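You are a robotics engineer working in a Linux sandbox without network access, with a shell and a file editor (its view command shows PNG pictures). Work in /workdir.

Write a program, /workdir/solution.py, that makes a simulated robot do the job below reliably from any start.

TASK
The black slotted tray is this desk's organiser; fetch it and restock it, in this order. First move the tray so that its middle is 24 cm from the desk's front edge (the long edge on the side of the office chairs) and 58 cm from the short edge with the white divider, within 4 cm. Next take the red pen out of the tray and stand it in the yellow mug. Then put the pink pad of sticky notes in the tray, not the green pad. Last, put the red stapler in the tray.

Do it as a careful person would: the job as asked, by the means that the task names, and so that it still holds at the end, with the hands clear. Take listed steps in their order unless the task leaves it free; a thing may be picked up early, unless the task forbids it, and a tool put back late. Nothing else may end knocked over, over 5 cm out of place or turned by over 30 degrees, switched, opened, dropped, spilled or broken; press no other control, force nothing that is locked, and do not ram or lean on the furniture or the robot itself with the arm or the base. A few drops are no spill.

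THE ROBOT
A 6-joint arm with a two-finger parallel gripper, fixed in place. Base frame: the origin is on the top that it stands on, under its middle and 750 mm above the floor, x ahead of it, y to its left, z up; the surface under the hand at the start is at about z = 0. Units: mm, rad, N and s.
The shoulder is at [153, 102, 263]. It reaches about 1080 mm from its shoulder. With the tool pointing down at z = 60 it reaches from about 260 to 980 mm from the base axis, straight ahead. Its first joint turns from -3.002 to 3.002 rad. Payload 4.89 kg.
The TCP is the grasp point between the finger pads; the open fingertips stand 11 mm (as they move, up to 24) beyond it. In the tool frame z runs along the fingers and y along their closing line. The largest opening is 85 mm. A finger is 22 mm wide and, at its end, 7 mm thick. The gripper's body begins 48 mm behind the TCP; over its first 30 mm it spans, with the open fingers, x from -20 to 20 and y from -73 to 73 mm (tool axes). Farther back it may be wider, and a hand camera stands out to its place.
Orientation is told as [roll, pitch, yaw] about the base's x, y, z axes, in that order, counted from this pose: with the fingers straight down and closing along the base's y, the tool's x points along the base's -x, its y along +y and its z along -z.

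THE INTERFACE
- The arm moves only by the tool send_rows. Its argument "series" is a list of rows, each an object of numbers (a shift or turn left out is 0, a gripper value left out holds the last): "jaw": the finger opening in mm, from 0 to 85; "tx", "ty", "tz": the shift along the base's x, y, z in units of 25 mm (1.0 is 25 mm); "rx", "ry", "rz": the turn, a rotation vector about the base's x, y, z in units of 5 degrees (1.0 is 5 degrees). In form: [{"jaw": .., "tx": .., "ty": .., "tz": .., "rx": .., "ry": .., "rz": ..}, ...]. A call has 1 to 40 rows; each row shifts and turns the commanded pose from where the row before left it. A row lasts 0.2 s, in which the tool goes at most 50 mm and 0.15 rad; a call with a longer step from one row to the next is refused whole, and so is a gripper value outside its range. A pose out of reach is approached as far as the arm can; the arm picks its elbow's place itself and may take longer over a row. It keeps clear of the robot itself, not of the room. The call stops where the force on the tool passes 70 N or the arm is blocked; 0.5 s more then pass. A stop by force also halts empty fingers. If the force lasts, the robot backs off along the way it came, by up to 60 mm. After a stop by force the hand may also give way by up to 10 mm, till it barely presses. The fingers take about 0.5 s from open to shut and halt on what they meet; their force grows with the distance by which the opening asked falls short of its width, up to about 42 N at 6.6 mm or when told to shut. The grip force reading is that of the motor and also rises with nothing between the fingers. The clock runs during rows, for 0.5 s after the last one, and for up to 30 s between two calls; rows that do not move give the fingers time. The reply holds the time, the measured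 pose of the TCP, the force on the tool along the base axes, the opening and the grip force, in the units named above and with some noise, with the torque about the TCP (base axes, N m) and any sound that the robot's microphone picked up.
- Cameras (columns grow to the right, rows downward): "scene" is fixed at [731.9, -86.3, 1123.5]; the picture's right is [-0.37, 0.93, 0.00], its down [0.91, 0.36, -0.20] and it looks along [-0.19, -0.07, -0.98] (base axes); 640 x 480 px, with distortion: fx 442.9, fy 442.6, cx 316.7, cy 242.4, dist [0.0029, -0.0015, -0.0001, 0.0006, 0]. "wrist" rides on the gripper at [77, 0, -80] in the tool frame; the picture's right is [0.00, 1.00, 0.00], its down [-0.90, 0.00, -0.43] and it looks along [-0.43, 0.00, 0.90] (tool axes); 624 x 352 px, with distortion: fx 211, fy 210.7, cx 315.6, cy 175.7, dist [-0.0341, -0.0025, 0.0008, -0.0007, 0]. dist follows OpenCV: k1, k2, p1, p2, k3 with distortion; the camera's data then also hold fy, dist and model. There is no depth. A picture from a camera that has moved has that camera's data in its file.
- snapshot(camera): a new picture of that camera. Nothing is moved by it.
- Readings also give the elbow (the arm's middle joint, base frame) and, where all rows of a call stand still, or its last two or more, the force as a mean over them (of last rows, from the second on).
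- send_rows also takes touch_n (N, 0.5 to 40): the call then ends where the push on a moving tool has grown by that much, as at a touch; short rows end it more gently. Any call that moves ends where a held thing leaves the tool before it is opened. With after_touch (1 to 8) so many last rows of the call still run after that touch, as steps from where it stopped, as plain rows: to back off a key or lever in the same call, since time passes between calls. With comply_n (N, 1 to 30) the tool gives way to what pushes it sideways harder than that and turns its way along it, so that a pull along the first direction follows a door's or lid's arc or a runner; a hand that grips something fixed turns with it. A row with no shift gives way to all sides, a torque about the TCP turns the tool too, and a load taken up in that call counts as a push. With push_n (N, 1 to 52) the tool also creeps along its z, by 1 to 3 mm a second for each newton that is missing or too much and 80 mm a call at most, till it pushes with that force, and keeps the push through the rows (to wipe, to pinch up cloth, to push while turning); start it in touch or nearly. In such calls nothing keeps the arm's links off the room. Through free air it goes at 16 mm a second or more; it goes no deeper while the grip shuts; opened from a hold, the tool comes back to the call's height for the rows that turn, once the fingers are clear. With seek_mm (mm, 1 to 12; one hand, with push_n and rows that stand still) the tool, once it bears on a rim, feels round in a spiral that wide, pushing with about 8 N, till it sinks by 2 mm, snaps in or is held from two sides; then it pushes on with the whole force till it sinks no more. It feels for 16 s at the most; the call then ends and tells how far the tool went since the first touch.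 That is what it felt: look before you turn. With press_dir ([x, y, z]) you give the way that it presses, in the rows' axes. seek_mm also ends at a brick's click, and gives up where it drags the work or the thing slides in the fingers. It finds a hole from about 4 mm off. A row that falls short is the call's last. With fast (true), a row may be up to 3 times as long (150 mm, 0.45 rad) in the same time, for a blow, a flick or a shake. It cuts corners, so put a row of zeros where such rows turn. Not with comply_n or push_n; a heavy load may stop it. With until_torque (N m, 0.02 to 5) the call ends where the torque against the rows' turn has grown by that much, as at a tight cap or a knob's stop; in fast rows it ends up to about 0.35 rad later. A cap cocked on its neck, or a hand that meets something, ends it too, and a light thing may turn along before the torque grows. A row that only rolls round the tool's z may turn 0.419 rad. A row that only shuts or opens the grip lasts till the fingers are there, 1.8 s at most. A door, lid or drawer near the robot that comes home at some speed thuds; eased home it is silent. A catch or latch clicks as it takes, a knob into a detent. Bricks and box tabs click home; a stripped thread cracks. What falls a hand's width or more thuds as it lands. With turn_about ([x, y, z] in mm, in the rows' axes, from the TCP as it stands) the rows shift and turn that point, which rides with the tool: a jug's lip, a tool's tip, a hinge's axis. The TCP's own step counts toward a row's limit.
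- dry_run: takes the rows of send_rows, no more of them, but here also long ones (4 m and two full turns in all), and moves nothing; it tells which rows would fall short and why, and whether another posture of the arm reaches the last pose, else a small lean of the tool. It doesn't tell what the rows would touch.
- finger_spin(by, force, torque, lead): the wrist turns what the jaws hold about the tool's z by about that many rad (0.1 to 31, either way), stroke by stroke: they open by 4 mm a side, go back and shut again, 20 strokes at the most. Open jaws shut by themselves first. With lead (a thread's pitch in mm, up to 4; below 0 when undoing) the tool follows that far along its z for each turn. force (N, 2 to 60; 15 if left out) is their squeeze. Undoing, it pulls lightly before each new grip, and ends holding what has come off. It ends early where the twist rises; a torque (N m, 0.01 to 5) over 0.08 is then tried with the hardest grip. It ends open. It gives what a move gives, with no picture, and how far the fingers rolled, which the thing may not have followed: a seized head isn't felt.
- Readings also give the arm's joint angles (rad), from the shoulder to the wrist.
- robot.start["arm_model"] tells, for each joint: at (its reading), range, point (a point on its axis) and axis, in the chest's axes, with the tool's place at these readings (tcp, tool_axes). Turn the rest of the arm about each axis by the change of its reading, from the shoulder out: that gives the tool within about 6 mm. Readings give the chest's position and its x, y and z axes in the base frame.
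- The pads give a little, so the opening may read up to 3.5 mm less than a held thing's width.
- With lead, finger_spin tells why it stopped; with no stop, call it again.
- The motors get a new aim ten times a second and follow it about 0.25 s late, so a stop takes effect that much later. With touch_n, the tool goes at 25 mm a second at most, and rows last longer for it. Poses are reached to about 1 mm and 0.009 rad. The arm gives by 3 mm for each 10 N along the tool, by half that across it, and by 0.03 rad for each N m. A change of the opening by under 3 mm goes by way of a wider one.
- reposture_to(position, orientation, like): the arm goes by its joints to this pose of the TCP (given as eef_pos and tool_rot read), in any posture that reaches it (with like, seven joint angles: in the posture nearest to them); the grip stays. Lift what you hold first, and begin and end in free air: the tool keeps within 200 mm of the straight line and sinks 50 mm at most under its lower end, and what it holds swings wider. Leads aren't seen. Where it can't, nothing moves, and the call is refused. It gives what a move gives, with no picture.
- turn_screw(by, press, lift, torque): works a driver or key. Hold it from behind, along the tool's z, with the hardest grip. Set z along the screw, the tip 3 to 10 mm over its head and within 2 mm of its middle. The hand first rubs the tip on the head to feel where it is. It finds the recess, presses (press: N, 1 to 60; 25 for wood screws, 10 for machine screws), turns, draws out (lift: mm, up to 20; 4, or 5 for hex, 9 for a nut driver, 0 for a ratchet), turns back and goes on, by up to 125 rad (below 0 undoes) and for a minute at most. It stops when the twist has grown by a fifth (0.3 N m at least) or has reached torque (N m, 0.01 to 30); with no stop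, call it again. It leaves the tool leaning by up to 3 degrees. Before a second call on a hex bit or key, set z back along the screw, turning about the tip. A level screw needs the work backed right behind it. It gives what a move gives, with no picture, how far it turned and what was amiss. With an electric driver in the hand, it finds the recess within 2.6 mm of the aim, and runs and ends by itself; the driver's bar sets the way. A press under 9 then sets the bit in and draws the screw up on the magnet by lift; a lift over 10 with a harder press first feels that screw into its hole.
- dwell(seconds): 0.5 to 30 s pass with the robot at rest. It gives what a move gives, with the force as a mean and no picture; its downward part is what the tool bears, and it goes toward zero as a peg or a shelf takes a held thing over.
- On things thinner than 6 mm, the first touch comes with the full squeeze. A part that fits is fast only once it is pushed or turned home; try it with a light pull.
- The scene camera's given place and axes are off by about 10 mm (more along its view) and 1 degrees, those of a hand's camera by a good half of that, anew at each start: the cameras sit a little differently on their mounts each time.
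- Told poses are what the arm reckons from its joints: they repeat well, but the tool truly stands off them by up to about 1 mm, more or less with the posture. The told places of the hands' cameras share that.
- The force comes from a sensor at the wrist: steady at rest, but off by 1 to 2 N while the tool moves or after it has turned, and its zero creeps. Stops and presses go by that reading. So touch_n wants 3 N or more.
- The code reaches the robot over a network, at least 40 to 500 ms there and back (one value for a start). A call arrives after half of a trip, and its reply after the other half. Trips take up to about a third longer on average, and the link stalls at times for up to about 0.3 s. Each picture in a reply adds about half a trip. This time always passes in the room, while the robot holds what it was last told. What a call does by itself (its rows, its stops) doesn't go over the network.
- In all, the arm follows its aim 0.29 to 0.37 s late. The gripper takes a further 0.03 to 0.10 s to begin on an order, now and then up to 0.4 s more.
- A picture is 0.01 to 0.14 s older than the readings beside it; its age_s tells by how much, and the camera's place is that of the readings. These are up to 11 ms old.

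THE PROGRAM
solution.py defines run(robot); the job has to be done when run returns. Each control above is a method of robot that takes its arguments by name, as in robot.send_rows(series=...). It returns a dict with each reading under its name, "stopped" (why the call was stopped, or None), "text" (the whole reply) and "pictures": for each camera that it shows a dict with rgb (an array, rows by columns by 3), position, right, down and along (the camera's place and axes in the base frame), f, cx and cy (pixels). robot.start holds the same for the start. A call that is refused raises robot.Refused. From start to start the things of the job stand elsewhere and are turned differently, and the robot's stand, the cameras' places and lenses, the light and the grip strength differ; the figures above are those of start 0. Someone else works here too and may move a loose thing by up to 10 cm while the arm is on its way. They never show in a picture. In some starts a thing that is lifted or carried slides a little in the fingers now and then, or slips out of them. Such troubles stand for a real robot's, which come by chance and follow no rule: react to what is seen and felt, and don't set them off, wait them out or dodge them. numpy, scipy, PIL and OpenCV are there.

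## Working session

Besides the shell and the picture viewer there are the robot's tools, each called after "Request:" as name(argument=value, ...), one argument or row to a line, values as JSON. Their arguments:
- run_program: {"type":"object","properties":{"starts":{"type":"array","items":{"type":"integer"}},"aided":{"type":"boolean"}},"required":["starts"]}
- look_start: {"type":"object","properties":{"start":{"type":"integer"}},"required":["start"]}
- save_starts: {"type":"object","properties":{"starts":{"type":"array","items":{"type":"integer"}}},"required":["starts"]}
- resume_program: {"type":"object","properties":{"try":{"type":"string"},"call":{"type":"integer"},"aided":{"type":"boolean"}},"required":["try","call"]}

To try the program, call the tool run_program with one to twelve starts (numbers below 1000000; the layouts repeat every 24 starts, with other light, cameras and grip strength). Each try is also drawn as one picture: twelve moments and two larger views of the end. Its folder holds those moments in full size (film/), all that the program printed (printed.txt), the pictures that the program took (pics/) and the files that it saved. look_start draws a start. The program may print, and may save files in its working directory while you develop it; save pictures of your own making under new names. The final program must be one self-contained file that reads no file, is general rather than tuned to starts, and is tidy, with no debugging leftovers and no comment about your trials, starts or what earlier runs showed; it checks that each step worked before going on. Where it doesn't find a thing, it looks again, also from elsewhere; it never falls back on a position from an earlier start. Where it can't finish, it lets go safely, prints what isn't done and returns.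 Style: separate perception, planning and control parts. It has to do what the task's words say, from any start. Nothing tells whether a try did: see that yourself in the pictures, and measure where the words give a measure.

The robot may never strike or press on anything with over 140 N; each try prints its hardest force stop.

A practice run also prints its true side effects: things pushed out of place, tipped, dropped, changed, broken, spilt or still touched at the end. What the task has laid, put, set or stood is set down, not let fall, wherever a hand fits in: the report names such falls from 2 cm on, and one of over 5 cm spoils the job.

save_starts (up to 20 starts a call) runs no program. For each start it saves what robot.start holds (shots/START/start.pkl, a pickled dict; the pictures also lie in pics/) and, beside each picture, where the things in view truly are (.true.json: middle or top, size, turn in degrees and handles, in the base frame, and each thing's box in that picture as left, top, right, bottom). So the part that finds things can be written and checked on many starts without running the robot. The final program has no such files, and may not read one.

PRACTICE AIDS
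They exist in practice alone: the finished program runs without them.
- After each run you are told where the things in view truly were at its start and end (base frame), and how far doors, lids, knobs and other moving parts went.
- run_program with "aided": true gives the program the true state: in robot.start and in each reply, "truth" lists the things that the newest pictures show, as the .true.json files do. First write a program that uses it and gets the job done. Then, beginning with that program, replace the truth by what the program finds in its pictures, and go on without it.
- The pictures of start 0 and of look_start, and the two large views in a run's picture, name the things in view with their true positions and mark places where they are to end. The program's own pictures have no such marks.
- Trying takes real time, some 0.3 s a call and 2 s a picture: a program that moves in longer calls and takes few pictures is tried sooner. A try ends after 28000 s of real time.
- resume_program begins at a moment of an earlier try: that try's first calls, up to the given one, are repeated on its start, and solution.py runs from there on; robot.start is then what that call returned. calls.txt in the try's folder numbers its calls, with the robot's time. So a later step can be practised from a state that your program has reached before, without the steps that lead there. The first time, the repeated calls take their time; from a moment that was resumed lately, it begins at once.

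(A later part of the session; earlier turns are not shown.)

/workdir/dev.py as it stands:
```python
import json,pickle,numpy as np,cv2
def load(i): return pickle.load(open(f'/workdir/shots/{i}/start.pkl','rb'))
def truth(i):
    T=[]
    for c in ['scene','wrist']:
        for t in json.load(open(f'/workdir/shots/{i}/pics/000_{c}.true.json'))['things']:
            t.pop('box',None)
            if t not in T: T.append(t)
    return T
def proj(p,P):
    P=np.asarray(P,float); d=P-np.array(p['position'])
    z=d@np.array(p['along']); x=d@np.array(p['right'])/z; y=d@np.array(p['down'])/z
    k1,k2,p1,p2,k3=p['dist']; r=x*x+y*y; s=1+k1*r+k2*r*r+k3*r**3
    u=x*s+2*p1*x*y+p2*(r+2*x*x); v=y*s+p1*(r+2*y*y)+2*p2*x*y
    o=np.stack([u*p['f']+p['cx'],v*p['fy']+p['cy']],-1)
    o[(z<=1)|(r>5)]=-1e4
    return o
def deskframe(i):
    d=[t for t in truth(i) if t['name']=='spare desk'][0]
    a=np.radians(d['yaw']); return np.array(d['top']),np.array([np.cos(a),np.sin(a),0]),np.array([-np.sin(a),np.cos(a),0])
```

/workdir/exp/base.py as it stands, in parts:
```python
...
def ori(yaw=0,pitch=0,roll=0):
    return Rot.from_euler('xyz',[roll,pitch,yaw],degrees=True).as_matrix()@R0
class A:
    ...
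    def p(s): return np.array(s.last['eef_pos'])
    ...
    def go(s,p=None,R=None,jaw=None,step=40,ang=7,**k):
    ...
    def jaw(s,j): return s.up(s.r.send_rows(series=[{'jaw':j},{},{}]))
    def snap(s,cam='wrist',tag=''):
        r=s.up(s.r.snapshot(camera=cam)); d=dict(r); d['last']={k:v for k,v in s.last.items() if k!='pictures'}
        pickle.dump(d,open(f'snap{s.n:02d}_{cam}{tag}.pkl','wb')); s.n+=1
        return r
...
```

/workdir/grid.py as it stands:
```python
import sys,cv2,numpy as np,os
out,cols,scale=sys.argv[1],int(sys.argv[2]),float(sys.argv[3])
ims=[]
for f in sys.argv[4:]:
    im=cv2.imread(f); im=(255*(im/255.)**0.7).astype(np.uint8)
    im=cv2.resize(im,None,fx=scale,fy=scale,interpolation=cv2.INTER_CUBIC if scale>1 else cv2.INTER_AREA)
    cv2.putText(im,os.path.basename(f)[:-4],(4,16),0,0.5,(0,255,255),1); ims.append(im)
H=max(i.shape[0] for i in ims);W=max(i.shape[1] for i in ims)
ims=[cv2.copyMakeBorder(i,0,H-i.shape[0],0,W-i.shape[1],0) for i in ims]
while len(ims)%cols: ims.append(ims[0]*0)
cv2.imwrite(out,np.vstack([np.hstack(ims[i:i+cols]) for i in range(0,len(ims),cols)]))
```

Request:
run_program(
  starts=[3,6,11,13,14,18,21,22],
  aided=true,
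)

```text
start 3: the program ran to its end; ended at 35 s after 21 calls; force stops 0; side effects: none; picture: runs/007_start3/film.png
truly, at the start (base frame, mm): letter tray middle [605.0, -328.0, 33.0], turned 45.0 degrees; spare desk top [477.0, -329.0, 0.0], turned -45.0 degrees; pen middle [605.0, -328.0, 9.0], turned -45.0 degrees; mug middle [427.0, 32.0, 48.0], turned 180.0 degrees; sticky notes middle [253.0, -494.0, 5.0], turned 117.0 degrees; letter tray top [605.0, -328.0, 4.0], turned 45.0 degrees; stapler middle [528.0, -575.0, 16.0], turned 74.0 degrees; sticky notes middle [386.0, -646.0, 5.0], turned -45.0 degrees; stapler arm middle [529.0, -573.0, 41.0], turned to -0.0 degrees (shut 0.0, open 9.0)
truly, at the end (base frame, mm): letter tray middle [605.0, -328.0, 33.0], turned 45.0 degrees; spare desk top [477.0, -329.0, 0.0], turned -45.0 degrees; pen middle [605.0, -328.0, 9.0], turned -45.0 degrees; mug middle [427.0, 32.0, 48.0], turned 180.0 degrees; sticky notes middle [253.0, -494.0, 5.0], turned 117.0 degrees; letter tray top [605.0, -328.0, 4.0], turned 45.0 degrees; stapler middle [528.0, -575.0, 16.0], turned 74.0 degrees; stapler arm middle [529.0, -573.0, 41.0], turned to -0.0 degrees (shut 0.0, open 9.0); sticky notes middle [386.0, -646.0, 5.0], turned -45.0 degrees; pen middle [799.0, -756.0, 5.0], turned -10.0 degrees
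truly, parts that move: stapler arm turns from 0 (shut) to 9 (open) degrees: -0 at the start, -0 to -0 on the way, -0 at the end; cable flap turns from 0 (shut) to 88 (open) degrees: 37 at the start, 37 to 37 on the way, 37 at the end

start 6: the program ran to its end; ended at 40 s after 21 calls; force stops 0; side effects: none; picture: runs/007_start6/film.png
truly, at the start (base frame, mm): letter tray middle [569.0, -173.0, 33.0], turned 45.0 degrees; spare desk top [477.0, -258.0, 0.0], turned -45.0 degrees; pen middle [569.0, -173.0, 9.0], turned -45.0 degrees; mug middle [416.0, 255.0, 48.0], turned -69.0 degrees; sticky notes middle [414.0, -575.0, 5.0], turned -10.0 degrees; letter tray top [569.0, -173.0, 4.0], turned 45.0 degrees; stapler middle [699.0, -447.0, 16.0], turned 36.0 degrees
truly, at the end (base frame, mm): letter tray middle [569.0, -173.0, 33.0], turned 45.0 degrees; spare desk top [477.0, -258.0, 0.0], turned -45.0 degrees; pen middle [569.0, -173.0, 9.0], turned -45.0 degrees; mug middle [416.0, 255.0, 48.0], turned -69.0 degrees; sticky notes middle [414.0, -575.0, 5.0], turned -10.0 degrees; letter tray top [569.0, -173.0, 4.0], turned 45.0 degrees; stapler middle [699.0, -447.0, 16.0], turned 36.0 degrees; stapler arm middle [700.0, -446.0, 41.0], turned to -0.0 degrees (shut 0.0, open 9.0); pen middle [799.0, -686.0, 5.0], turned -10.0 degrees; sticky notes middle [350.0, -491.0, 5.0], turned -45.0 degrees; cable flap middle [957.0, -127.0, 27.0], turned to 37.0 degrees (shut 0.0, open 88.0)
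truly, parts that move: stapler arm turns from 0 (shut) to 9 (open) degrees: -0 at the start, -0 to -0 on the way, -0 at the end; cable flap turns from 0 (shut) to 88 (open) degrees: 37 at the start, 37 to 37 on the way, 37 at the end

start 11: the program ran to its end; ended at 41 s after 21 calls; force stops 0; side effects: none; picture: runs/007_start11/film.png
truly, at the start (base frame, mm): letter tray middle [744.0, -119.0, 33.0], turned 45.0 degrees; spare desk top [513.0, -223.0, 0.0], turned -45.0 degrees; pen middle [744.0, -119.0, 10.0], turned -45.0 degrees; mug middle [476.0, 195.0, 48.0], turned -5.0 degrees; sticky notes middle [596.0, -264.0, 5.0], turned -14.0 degrees; letter tray top [744.0, -119.0, 5.0], turned 45.0 degrees; stapler middle [666.0, -581.0, 16.0], turned -108.0 degrees; sticky notes middle [525.0, -437.0, 5.0], turned -45.0 degrees
truly, at the end (base frame, mm): letter tray middle [744.0, -119.0, 33.0], turned 45.0 degrees; spare desk top [513.0, -223.0, 0.0], turned -45.0 degrees; pen middle [744.0, -119.0, 10.0], turned -45.0 degrees; mug middle [476.0, 195.0, 48.0], turned -5.0 degrees; sticky notes middle [596.0, -264.0, 5.0], turned -14.0 degrees; letter tray top [744.0, -119.0, 5.0], turned 45.0 degrees; stapler middle [666.0, -581.0, 16.0], turned -108.0 degrees; stapler arm middle [666.0, -582.0, 41.0], turned to -0.0 degrees (shut 0.0, open 9.0); pen middle [835.0, -650.0, 5.0], turned -10.0 degrees; sticky notes middle [525.0, -437.0, 5.0], turned -45.0 degrees
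truly, parts that move: stapler arm turns from 0 (shut) to 9 (open) degrees: -0 at the start, -0 to -0 on the way, -0 at the end; cable flap turns from 0 (shut) to 88 (open) degrees: 37 at the start, 37 to 37 on the way, 37 at the end

start 13: the program ran to its end; ended at 40 s after 21 calls; force stops 0; side effects: none; picture: runs/007_start13/film.png
truly, at the start (base frame, mm): letter tray middle [723.0, -211.0, 33.0], turned 45.0 degrees; spare desk top [513.0, -293.0, 0.0], turned -45.0 degrees; pen middle [723.0, -211.0, 9.0], turned -45.0 degrees; mug middle [478.0, 216.0, 48.0], turned 73.0 degrees; sticky notes middle [704.0, -515.0, 5.0], turned 92.0 degrees; letter tray top [723.0, -211.0, 4.0], turned 45.0 degrees; stapler middle [872.0, -520.0, 16.0], turned 117.0 degrees
truly, at the end (base frame, mm): letter tray middle [723.0, -211.0, 33.0], turned 45.0 degrees; spare desk top [513.0, -293.0, 0.0], turned -45.0 degrees; pen middle [723.0, -211.0, 9.0], turned -45.0 degrees; mug middle [478.0, 216.0, 48.0], turned 73.0 degrees; sticky notes middle [704.0, -515.0, 5.0], turned 92.0 degrees; letter tray top [723.0, -211.0, 4.0], turned 45.0 degrees; stapler middle [872.0, -520.0, 16.0], turned 117.0 degrees; stapler arm middle [871.0, -518.0, 41.0], turned to -0.0 degrees (shut 0.0, open 9.0); pen middle [834.0, -721.0, 5.0], turned -10.0 degrees; sticky notes middle [503.0, -529.0, 5.0], turned -45.0 degrees; cable flap middle [992.0, -163.0, 27.0], turned to 37.0 degrees (shut 0.0, open 88.0)
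truly, parts that move: stapler arm turns from 0 (shut) to 9 (open) degrees: -0 at the start, -0 to -0 on the way, -0 at the end; cable flap turns from 0 (shut) to 88 (open) degrees: 37 at the start, 37 to 37 on the way, 37 at the end

start 14: the program ran to its end; ended at 38 s after 21 calls; force stops 0; side effects: none; picture: runs/007_start14/film.png
truly, at the start (base frame, mm): letter tray middle [629.0, -304.0, 33.0], turned 45.0 degrees; spare desk top [513.0, -293.0, 0.0], turned -45.0 degrees; pen middle [629.0, -304.0, 9.0], turned -45.0 degrees; mug middle [513.0, -69.0, 48.0], turned 39.0 degrees; sticky notes middle [569.0, -522.0, 5.0], turned 37.0 degrees; letter tray top [629.0, -304.0, 4.0], turned 45.0 degrees; stapler middle [751.0, -592.0, 16.0], turned -72.0 degrees
truly, at the end (base frame, mm): letter tray middle [629.0, -304.0, 33.0], turned 45.0 degrees; spare desk top [513.0, -293.0, 0.0], turned -45.0 degrees; pen middle [629.0, -304.0, 9.0], turned -45.0 degrees; mug middle [513.0, -69.0, 48.0], turned 39.0 degrees; sticky notes middle [569.0, -522.0, 5.0], turned 37.0 degrees; letter tray top [629.0, -304.0, 4.0], turned 45.0 degrees; stapler middle [751.0, -592.0, 16.0], turned -72.0 degrees; stapler arm middle [752.0, -594.0, 41.0], turned to -0.0 degrees (shut 0.0, open 9.0); pen middle [835.0, -721.0, 5.0], turned -10.0 degrees; sticky notes middle [410.0, -622.0, 5.0], turned -45.0 degrees
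truly, parts that move: stapler arm turns from 0 (shut) to 9 (open) degrees: -0 at the start, -0 to -0 on the way, -0 at the end; cable flap turns from 0 (shut) to 88 (open) degrees: 37 at the start, 37 to 37 on the way, 37 at the end

start 18: the program ran to its end; ended at 35 s after 21 calls; force stops 0; side effects: none; picture: runs/007_start18/film.png
truly, at the start (base frame, mm): letter tray middle [707.0, -311.0, 33.0], turned 45.0 degrees; spare desk top [513.0, -293.0, 0.0], turned -45.0 degrees; pen middle [707.0, -311.0, 9.0], turned -45.0 degrees; mug middle [425.0, 134.0, 48.0], turned -97.0 degrees; sticky notes middle [514.0, -407.0, 5.0], turned -135.0 degrees; letter tray top [707.0, -311.0, 4.0], turned 45.0 degrees; stapler middle [704.0, -797.0, 16.0], turned 123.0 degrees
truly, at the end (base frame, mm): letter tray middle [707.0, -311.0, 33.0], turned 45.0 degrees; spare desk top [513.0, -293.0, 0.0], turned -45.0 degrees; pen middle [707.0, -311.0, 9.0], turned -45.0 degrees; mug middle [425.0, 134.0, 48.0], turned -97.0 degrees; sticky notes middle [514.0, -407.0, 5.0], turned -135.0 degrees; letter tray top [707.0, -311.0, 4.0], turned 45.0 degrees; stapler middle [704.0, -797.0, 16.0], turned 123.0 degrees; stapler arm middle [703.0, -795.0, 41.0], turned to -0.0 degrees (shut 0.0, open 9.0); sticky notes middle [488.0, -629.0, 5.0], turned -45.0 degrees; pen middle [835.0, -721.0, 5.0], turned -10.0 degrees
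truly, parts that move: stapler arm turns from 0 (shut) to 9 (open) degrees: -0 at the start, -0 to -0 on the way, -0 at the end; cable flap turns from 0 (shut) to 88 (open) degrees: 37 at the start, 37 to 37 on the way, 37 at the end

start 21: the program ran to its end; ended at 43 s after 21 calls; force stops 0; side effects: none; picture: runs/007_start21/film.png
truly, at the start (base frame, mm): letter tray middle [753.0, -110.0, 33.0], turned 45.0 degrees; spare desk top [513.0, -223.0, 0.0], turned -45.0 degrees; pen middle [753.0, -110.0, 10.0], turned -45.0 degrees; mug middle [405.0, 65.0, 48.0], turned -114.0 degrees; sticky notes middle [836.0, -376.0, 5.0], turned -51.0 degrees; letter tray top [753.0, -110.0, 5.0], turned 45.0 degrees; stapler middle [677.0, -469.0, 16.0], turned -30.0 degrees
truly, at the end (base frame, mm): letter tray middle [753.0, -110.0, 33.0], turned 45.0 degrees; spare desk top [513.0, -223.0, 0.0], turned -45.0 degrees; pen middle [753.0, -110.0, 10.0], turned -45.0 degrees; mug middle [405.0, 65.0, 48.0], turned -114.0 degrees; sticky notes middle [836.0, -376.0, 5.0], turned -51.0 degrees; letter tray top [753.0, -110.0, 5.0], turned 45.0 degrees; stapler middle [677.0, -469.0, 16.0], turned -30.0 degrees; stapler arm middle [678.0, -470.0, 41.0], turned to -0.0 degrees (shut 0.0, open 9.0); sticky notes middle [534.0, -428.0, 5.0], turned -45.0 degrees; pen middle [834.0, -651.0, 5.0], turned -10.0 degrees
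truly, parts that move: stapler arm turns from 0 (shut) to 9 (open) degrees: -0 at the start, -0 to -0 on the way, -0 at the end; cable flap turns from 0 (shut) to 88 (open) degrees: 37 at the start, 37 to 37 on the way, 37 at the end

start 22: the program ran to its end; ended at 32 s after 21 calls; force stops 0; side effects: none; picture: runs/007_start22/film.png
truly, at the start (base frame, mm): letter tray middle [725.0, -208.0, 33.0], turned 45.0 degrees; spare desk top [513.0, -293.0, 0.0], turned -45.0 degrees; pen middle [725.0, -208.0, 9.0], turned -45.0 degrees; mug middle [517.0, 144.0, 48.0], turned -112.0 degrees; sticky notes middle [572.0, -433.0, 5.0], turned -105.0 degrees; letter tray top [725.0, -208.0, 4.0], turned 45.0 degrees; stapler middle [666.0, -624.0, 16.0], turned -179.0 degrees
truly, at the end (base frame, mm): letter tray middle [725.0, -208.0, 33.0], turned 45.0 degrees; spare desk top [513.0, -293.0, 0.0], turned -45.0 degrees; pen middle [725.0, -208.0, 9.0], turned -45.0 degrees; mug middle [517.0, 144.0, 48.0], turned -112.0 degrees; sticky notes middle [572.0, -433.0, 5.0], turned -105.0 degrees; letter tray top [725.0, -208.0, 4.0], turned 45.0 degrees; stapler middle [666.0, -624.0, 16.0], turned -179.0 degrees; stapler arm middle [665.0, -624.0, 41.0], turned to -0.0 degrees (shut 0.0, open 9.0); sticky notes middle [506.0, -526.0, 5.0], turned -45.0 degrees; pen middle [834.0, -721.0, 5.0], turned -10.0 degrees
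truly, parts that move: stapler arm turns from 0 (shut) to 9 (open) degrees: -0 at the start, -0 to -0 on the way, -0 at the end; cable flap turns from 0 (shut) to 88 (open) degrees: 37 at the start, 37 to 37 on the way, 37 at the end
```

```bash
cd /workdir; cat > exp/e5.py <<'E'
def run(robot):
    a=A(robot)
    a.go([600,-100,600]); a.go([700,-100,750],ori(0,-85,0)); a.snap('scene')
    R=ori(0,-85,0)
    a.jaw(12); a.snap('scene')
    a.go(None,R@Rot.from_euler('z',90,degrees=True).as_matrix()); a.snap('scene')
    a.go(None,R@Rot.from_euler('z',175,degrees=True).as_matrix(),jaw=50); a.snap('scene')
    a.go([600,-100,600],R); a.go([500,-200,400],ori(0)); a.go([378,-216,60],ori(-45))
    for j in [85,76,60,38,25,12,3]:
        a.jaw(j); a.snap('wrist',f'_j{j}')
E
cat exp/base.py exp/e5.py > solution.py
```

```text
(no output)
```

Request:
run_program(
  starts=[0],
  aided=true,
)

```text
start 0: the program ran to its end; ended at 41 s after 26 calls; force stops 0; side effects: none; picture: runs/008_start0/film.png
truly, at the start (base frame, mm): letter tray middle [759.0, -174.0, 33.0], turned 45.0 degrees; spare desk top [548.0, -258.0, 0.0], turned -45.0 degrees; pen middle [759.0, -174.0, 9.0], turned -45.0 degrees; mug middle [520.0, 109.0, 48.0], turned -52.0 degrees; sticky notes middle [611.0, -417.0, 5.0], turned 175.0 degrees; letter tray top [759.0, -174.0, 4.0], turned 45.0 degrees; stapler middle [719.0, -594.0, 16.0], turned -145.0 degrees; sticky notes middle [540.0, -493.0, 5.0], turned -45.0 degrees
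truly, at the end (base frame, mm): letter tray middle [759.0, -174.0, 33.0], turned 45.0 degrees; spare desk top [548.0, -258.0, 0.0], turned -45.0 degrees; pen middle [759.0, -174.0, 9.0], turned -45.0 degrees; mug middle [520.0, 109.0, 48.0], turned -52.0 degrees; sticky notes middle [611.0, -417.0, 5.0], turned 175.0 degrees; letter tray top [759.0, -174.0, 4.0], turned 45.0 degrees; stapler middle [719.0, -594.0, 16.0], turned -145.0 degrees; sticky notes middle [540.0, -493.0, 5.0], turned -45.0 degrees
```

```bash
cd /workdir; cat > o.py <<'E'
from dev import *
import glob
from scipy.spatial.transform import Rotation as Rot
ims=[]
for f,ax in zip(sorted(glob.glob('runs/008_start0/snap*scene.pkl')),[1,1,0,1]):
    d=pickle.load(open(f,'rb')); p=d['pictures']['scene']; l=d['last']
    R=Rot.from_euler('xyz',l['tool_rot']).as_matrix()@np.diag([-1,1,-1]); o=np.array(l['eef_pos'])
    print((R.T@(p['position']-o)).round())
    A,B=np.meshgrid(np.arange(-110,110,.6),np.arange(-220,40,.6))
    m=proj(p,o+A[...,None]*R[:,ax]+B[...,None]*R[:,2]).astype(np.float32)
    im=cv2.remap(p['rgb'][:,:,::-1].copy(),m[...,0],m[...,1],cv2.INTER_CUBIC); im=(255*(im/255.)**.6).astype(np.uint8)
    for a in range(-100,101,20):
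        for b in range(-200,41,20): cv2.circle(im,(int((a+110)/.6),int((b+220)/.6)),1,(0,0,255) if a==0 or b%100==0 else (0,255,0),-1)
    ims.append(im)
cv2.imwrite('tmp/a.png',np.hstack(ims))
ims=[]
for i in [3,6,11,22]:
    o,u,v=deskframe(i); p=pickle.load(open(f'runs/007_start{i}/snap00_wrist_s1.pkl','rb'))['pictures']['wrist']
    U,V=np.meshgrid(np.arange(-900,-300,2.),np.arange(650,-400,-2.))
    m=proj(p,o+U[...,None]*u+V[...,None]*v).astype(np.float32)
    im=cv2.remap(p['rgb'][:,:,::-1].copy(),m[...,0],m[...,1],cv2.INTER_CUBIC); im[::20,85]=(0,0,255); ims.append(im)
cv2.imwrite('tmp/b.png',np.hstack(ims))
E
python3 o.py; python3 grid.py tmp/c.png 3 0.7 $(ls runs/007_start11/pics/*wrist.png | tail -9)
```

```text
[-375.   14.   -2.]
[-375.   14.   -2.]
[ 14. 375.  -2.]
[375.  21.  -2.]
```

View /workdir/tmp/a.png

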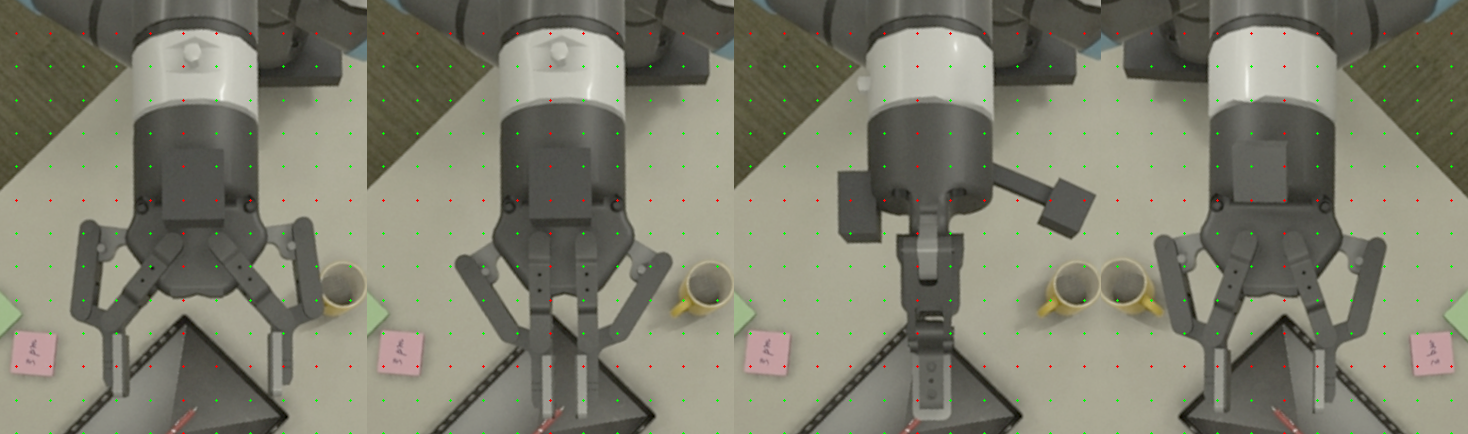

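View /workdir/tmp/b.png

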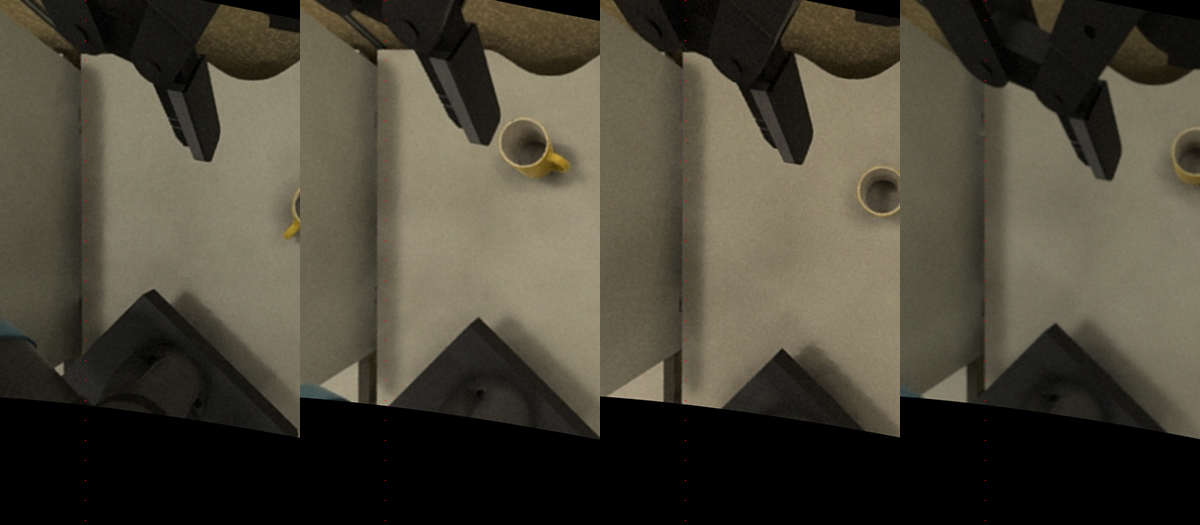

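View /workdir/tmp/c.png

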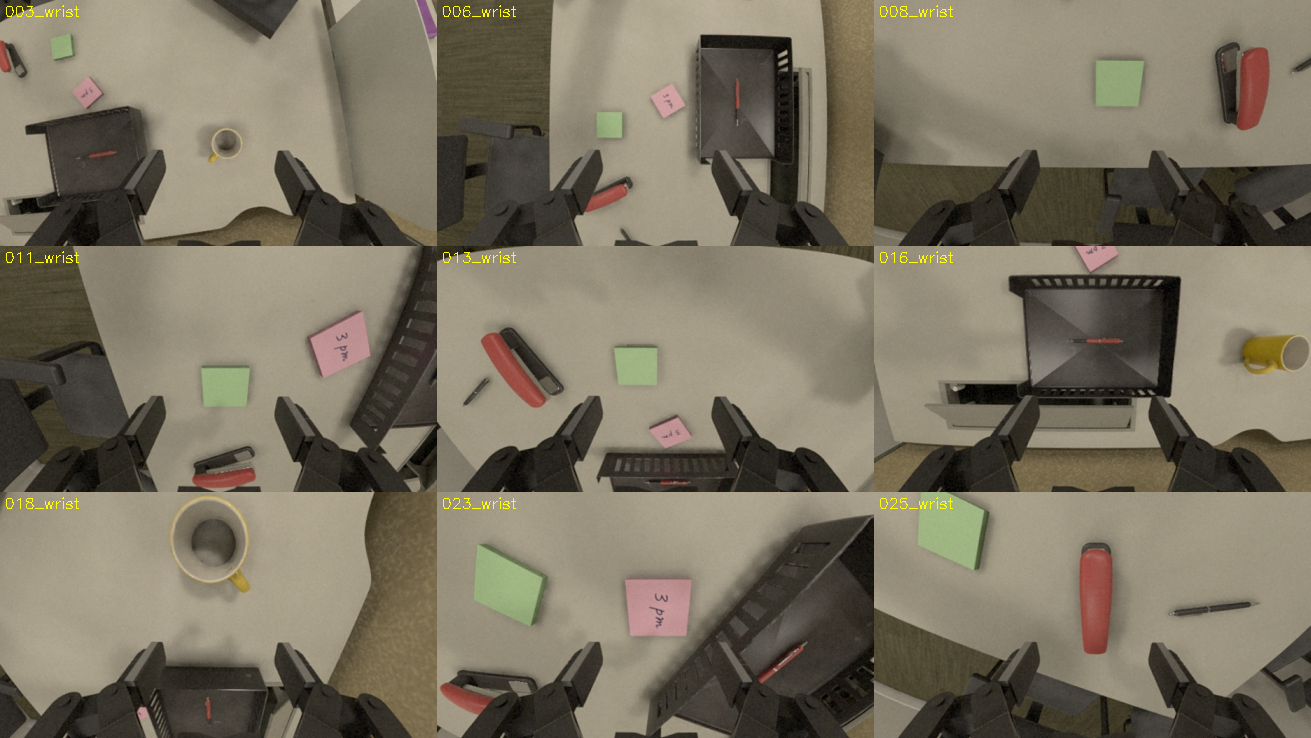

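```bash
cd /workdir; cat > o.py <<'E'
from dev import *
import glob
np.set_printoptions(precision=2,suppress=True,linewidth=200)
def samp(p,P):
    q=proj(p,np.array(P,float).reshape(-1,3)); h,w=p['rgb'].shape[:2]
    ok=(q[:,0]>2)&(q[:,0]<w-3)&(q[:,1]>2)&(q[:,1]<(h-3 if h>400 else 215))
    im=cv2.blur(p['rgb'],(3,3)).astype(float); q=q[ok].round().astype(int)
    return im[q[:,1],q[:,0]]
for i in [3,11]:
    o,u,v=deskframe(i)
    print([np.median(samp(pickle.load(open(f,'rb'))['pictures']['wrist'],[o+u*a+v*b for a in range(-50,100,10) for b in range(-200,-100,10)]),0).tolist() for f in sorted(glob.glob(f'runs/007_start{i}/snap0[0-4]*'))])
S={}
for i in range(40):
    o,u,v=deskframe(i); T=truth(i)
    for c in ['wrist','scene']:
        p=load(i)['pictures'][c]
        d=samp(p,[o+u*a+v*b for a in range(-350,600,25) for b in range(-300,330,25)])
        d=d[d.sum(1)>np.percentile(d.sum(1),35)]; w=np.median(d,0); S.setdefault('white',[]).append(w)
        for t in T:
            if t['name']=='sticky notes':
                for x in samp(p,t['centre']+np.array([14,14,5])): S.setdefault('green' if t['yaw']==-45 else 'pink',[]).append(x/w)
            if t['name']=='stapler' and c=='wrist':
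                for x in samp(p,t['centre']+np.array([0,0,32])): S.setdefault('red',[]).append(x/w)
            if t['name']=='mug' and c=='wrist':
                for x in samp(p,t['centre']+np.array([0,0,-20])): S.setdefault('yellow',[]).append(x/w)
            if t['name']=='letter tray' and 'top' in t and c=='wrist':
                for x in samp(p,[t['top']+u*a+v*b for a in range(-140,141,20) for b in (-90,-60,-30,30,60,90)]): S.setdefault('tray',[]).append(x/w)
        if c=='wrist':
          for x in samp(p,[o+u*a-v*400 for a in range(-300,600,50)]): S.setdefault('floor',[]).append(x/w)
          for x in samp(p,[o+u*a+v*680 for a in range(-300,600,50)]): S.setdefault('part',[]).append(x/w)
          for x in samp(p,[o+u*a+v*b for a in range(-300,-120,20) for b in range(-300,0,20)]): S.setdefault('desk',[]).append(x/w)
for k,x in S.items():
    x=np.array(x); r,g,b=x.T; q=[2,15,50,85,98]
    print(k,len(x),'L',np.percentile(x.mean(1),q),'rg',np.percentile((r-g)/(r+g),q),'gb',np.percentile((g-b)/(g+b),q))
E
python3 o.py
```

```text
[[116.0, 110.0, 91.0], [110.5, 104.5, 86.0], [112.0, 106.0, 87.0], [117.5, 111.5, 92.0], [119.0, 113.0, 93.5]]
[[147.0, 137.0, 111.0], [140.0, 130.0, 105.0], [124.0, 114.0, 93.0], [136.0, 126.0, 103.0], [138.0, 128.0, 104.0]]
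white 80 L [104.58 113.62 125.5  141.67 166.77] rg [-0.02  0.    0.02  0.04  0.06] gb [0.06 0.07 0.09 0.11 0.12]
yellow 37 L [0.24 0.35 0.44 0.5  0.78] rg [0.   0.02 0.09 0.11 0.11] gb [-0.    0.03  0.7   0.77  0.92]
pink 68 L [0.77 0.97 1.08 1.16 1.21] rg [0.13 0.14 0.15 0.16 0.17] gb [-0.13 -0.12 -0.11 -0.1  -0.09]
tray 1940 L [0.12 0.24 0.3  0.45 0.75] rg [-0.02 -0.01  0.01  0.02  0.05] gb [-0.06 -0.05 -0.03 -0.01  0.04]
red 18 L [0.43 0.45 0.53 0.59 0.72] rg [0.21 0.37 0.41 0.43 0.44] gb [-0.03 -0.01 -0.    0.02  0.03]
green 23 L [0.8  0.93 1.   1.05 1.09] rg [-0.16 -0.14 -0.13 -0.12 -0.05] gb [-0.07  0.12  0.13  0.14  0.14]
floor 327 L [0.08 0.13 0.21 0.3  0.34] rg [-0.02 -0.01  0.02  0.04  0.06] gb [-0.05 -0.04  0.14  0.23  0.29]
part 14 L [0.53 0.54 0.59 0.62 0.69] rg [0.04 0.04 0.05 0.05 0.07] gb [0.11 0.12 0.14 0.14 0.17]
desk 2690 L [0.73 0.8  0.98 1.03 1.08] rg [-0.01 -0.    0.    0.01  0.01] gb [-0.01 -0.    0.    0.01  0.02]
```

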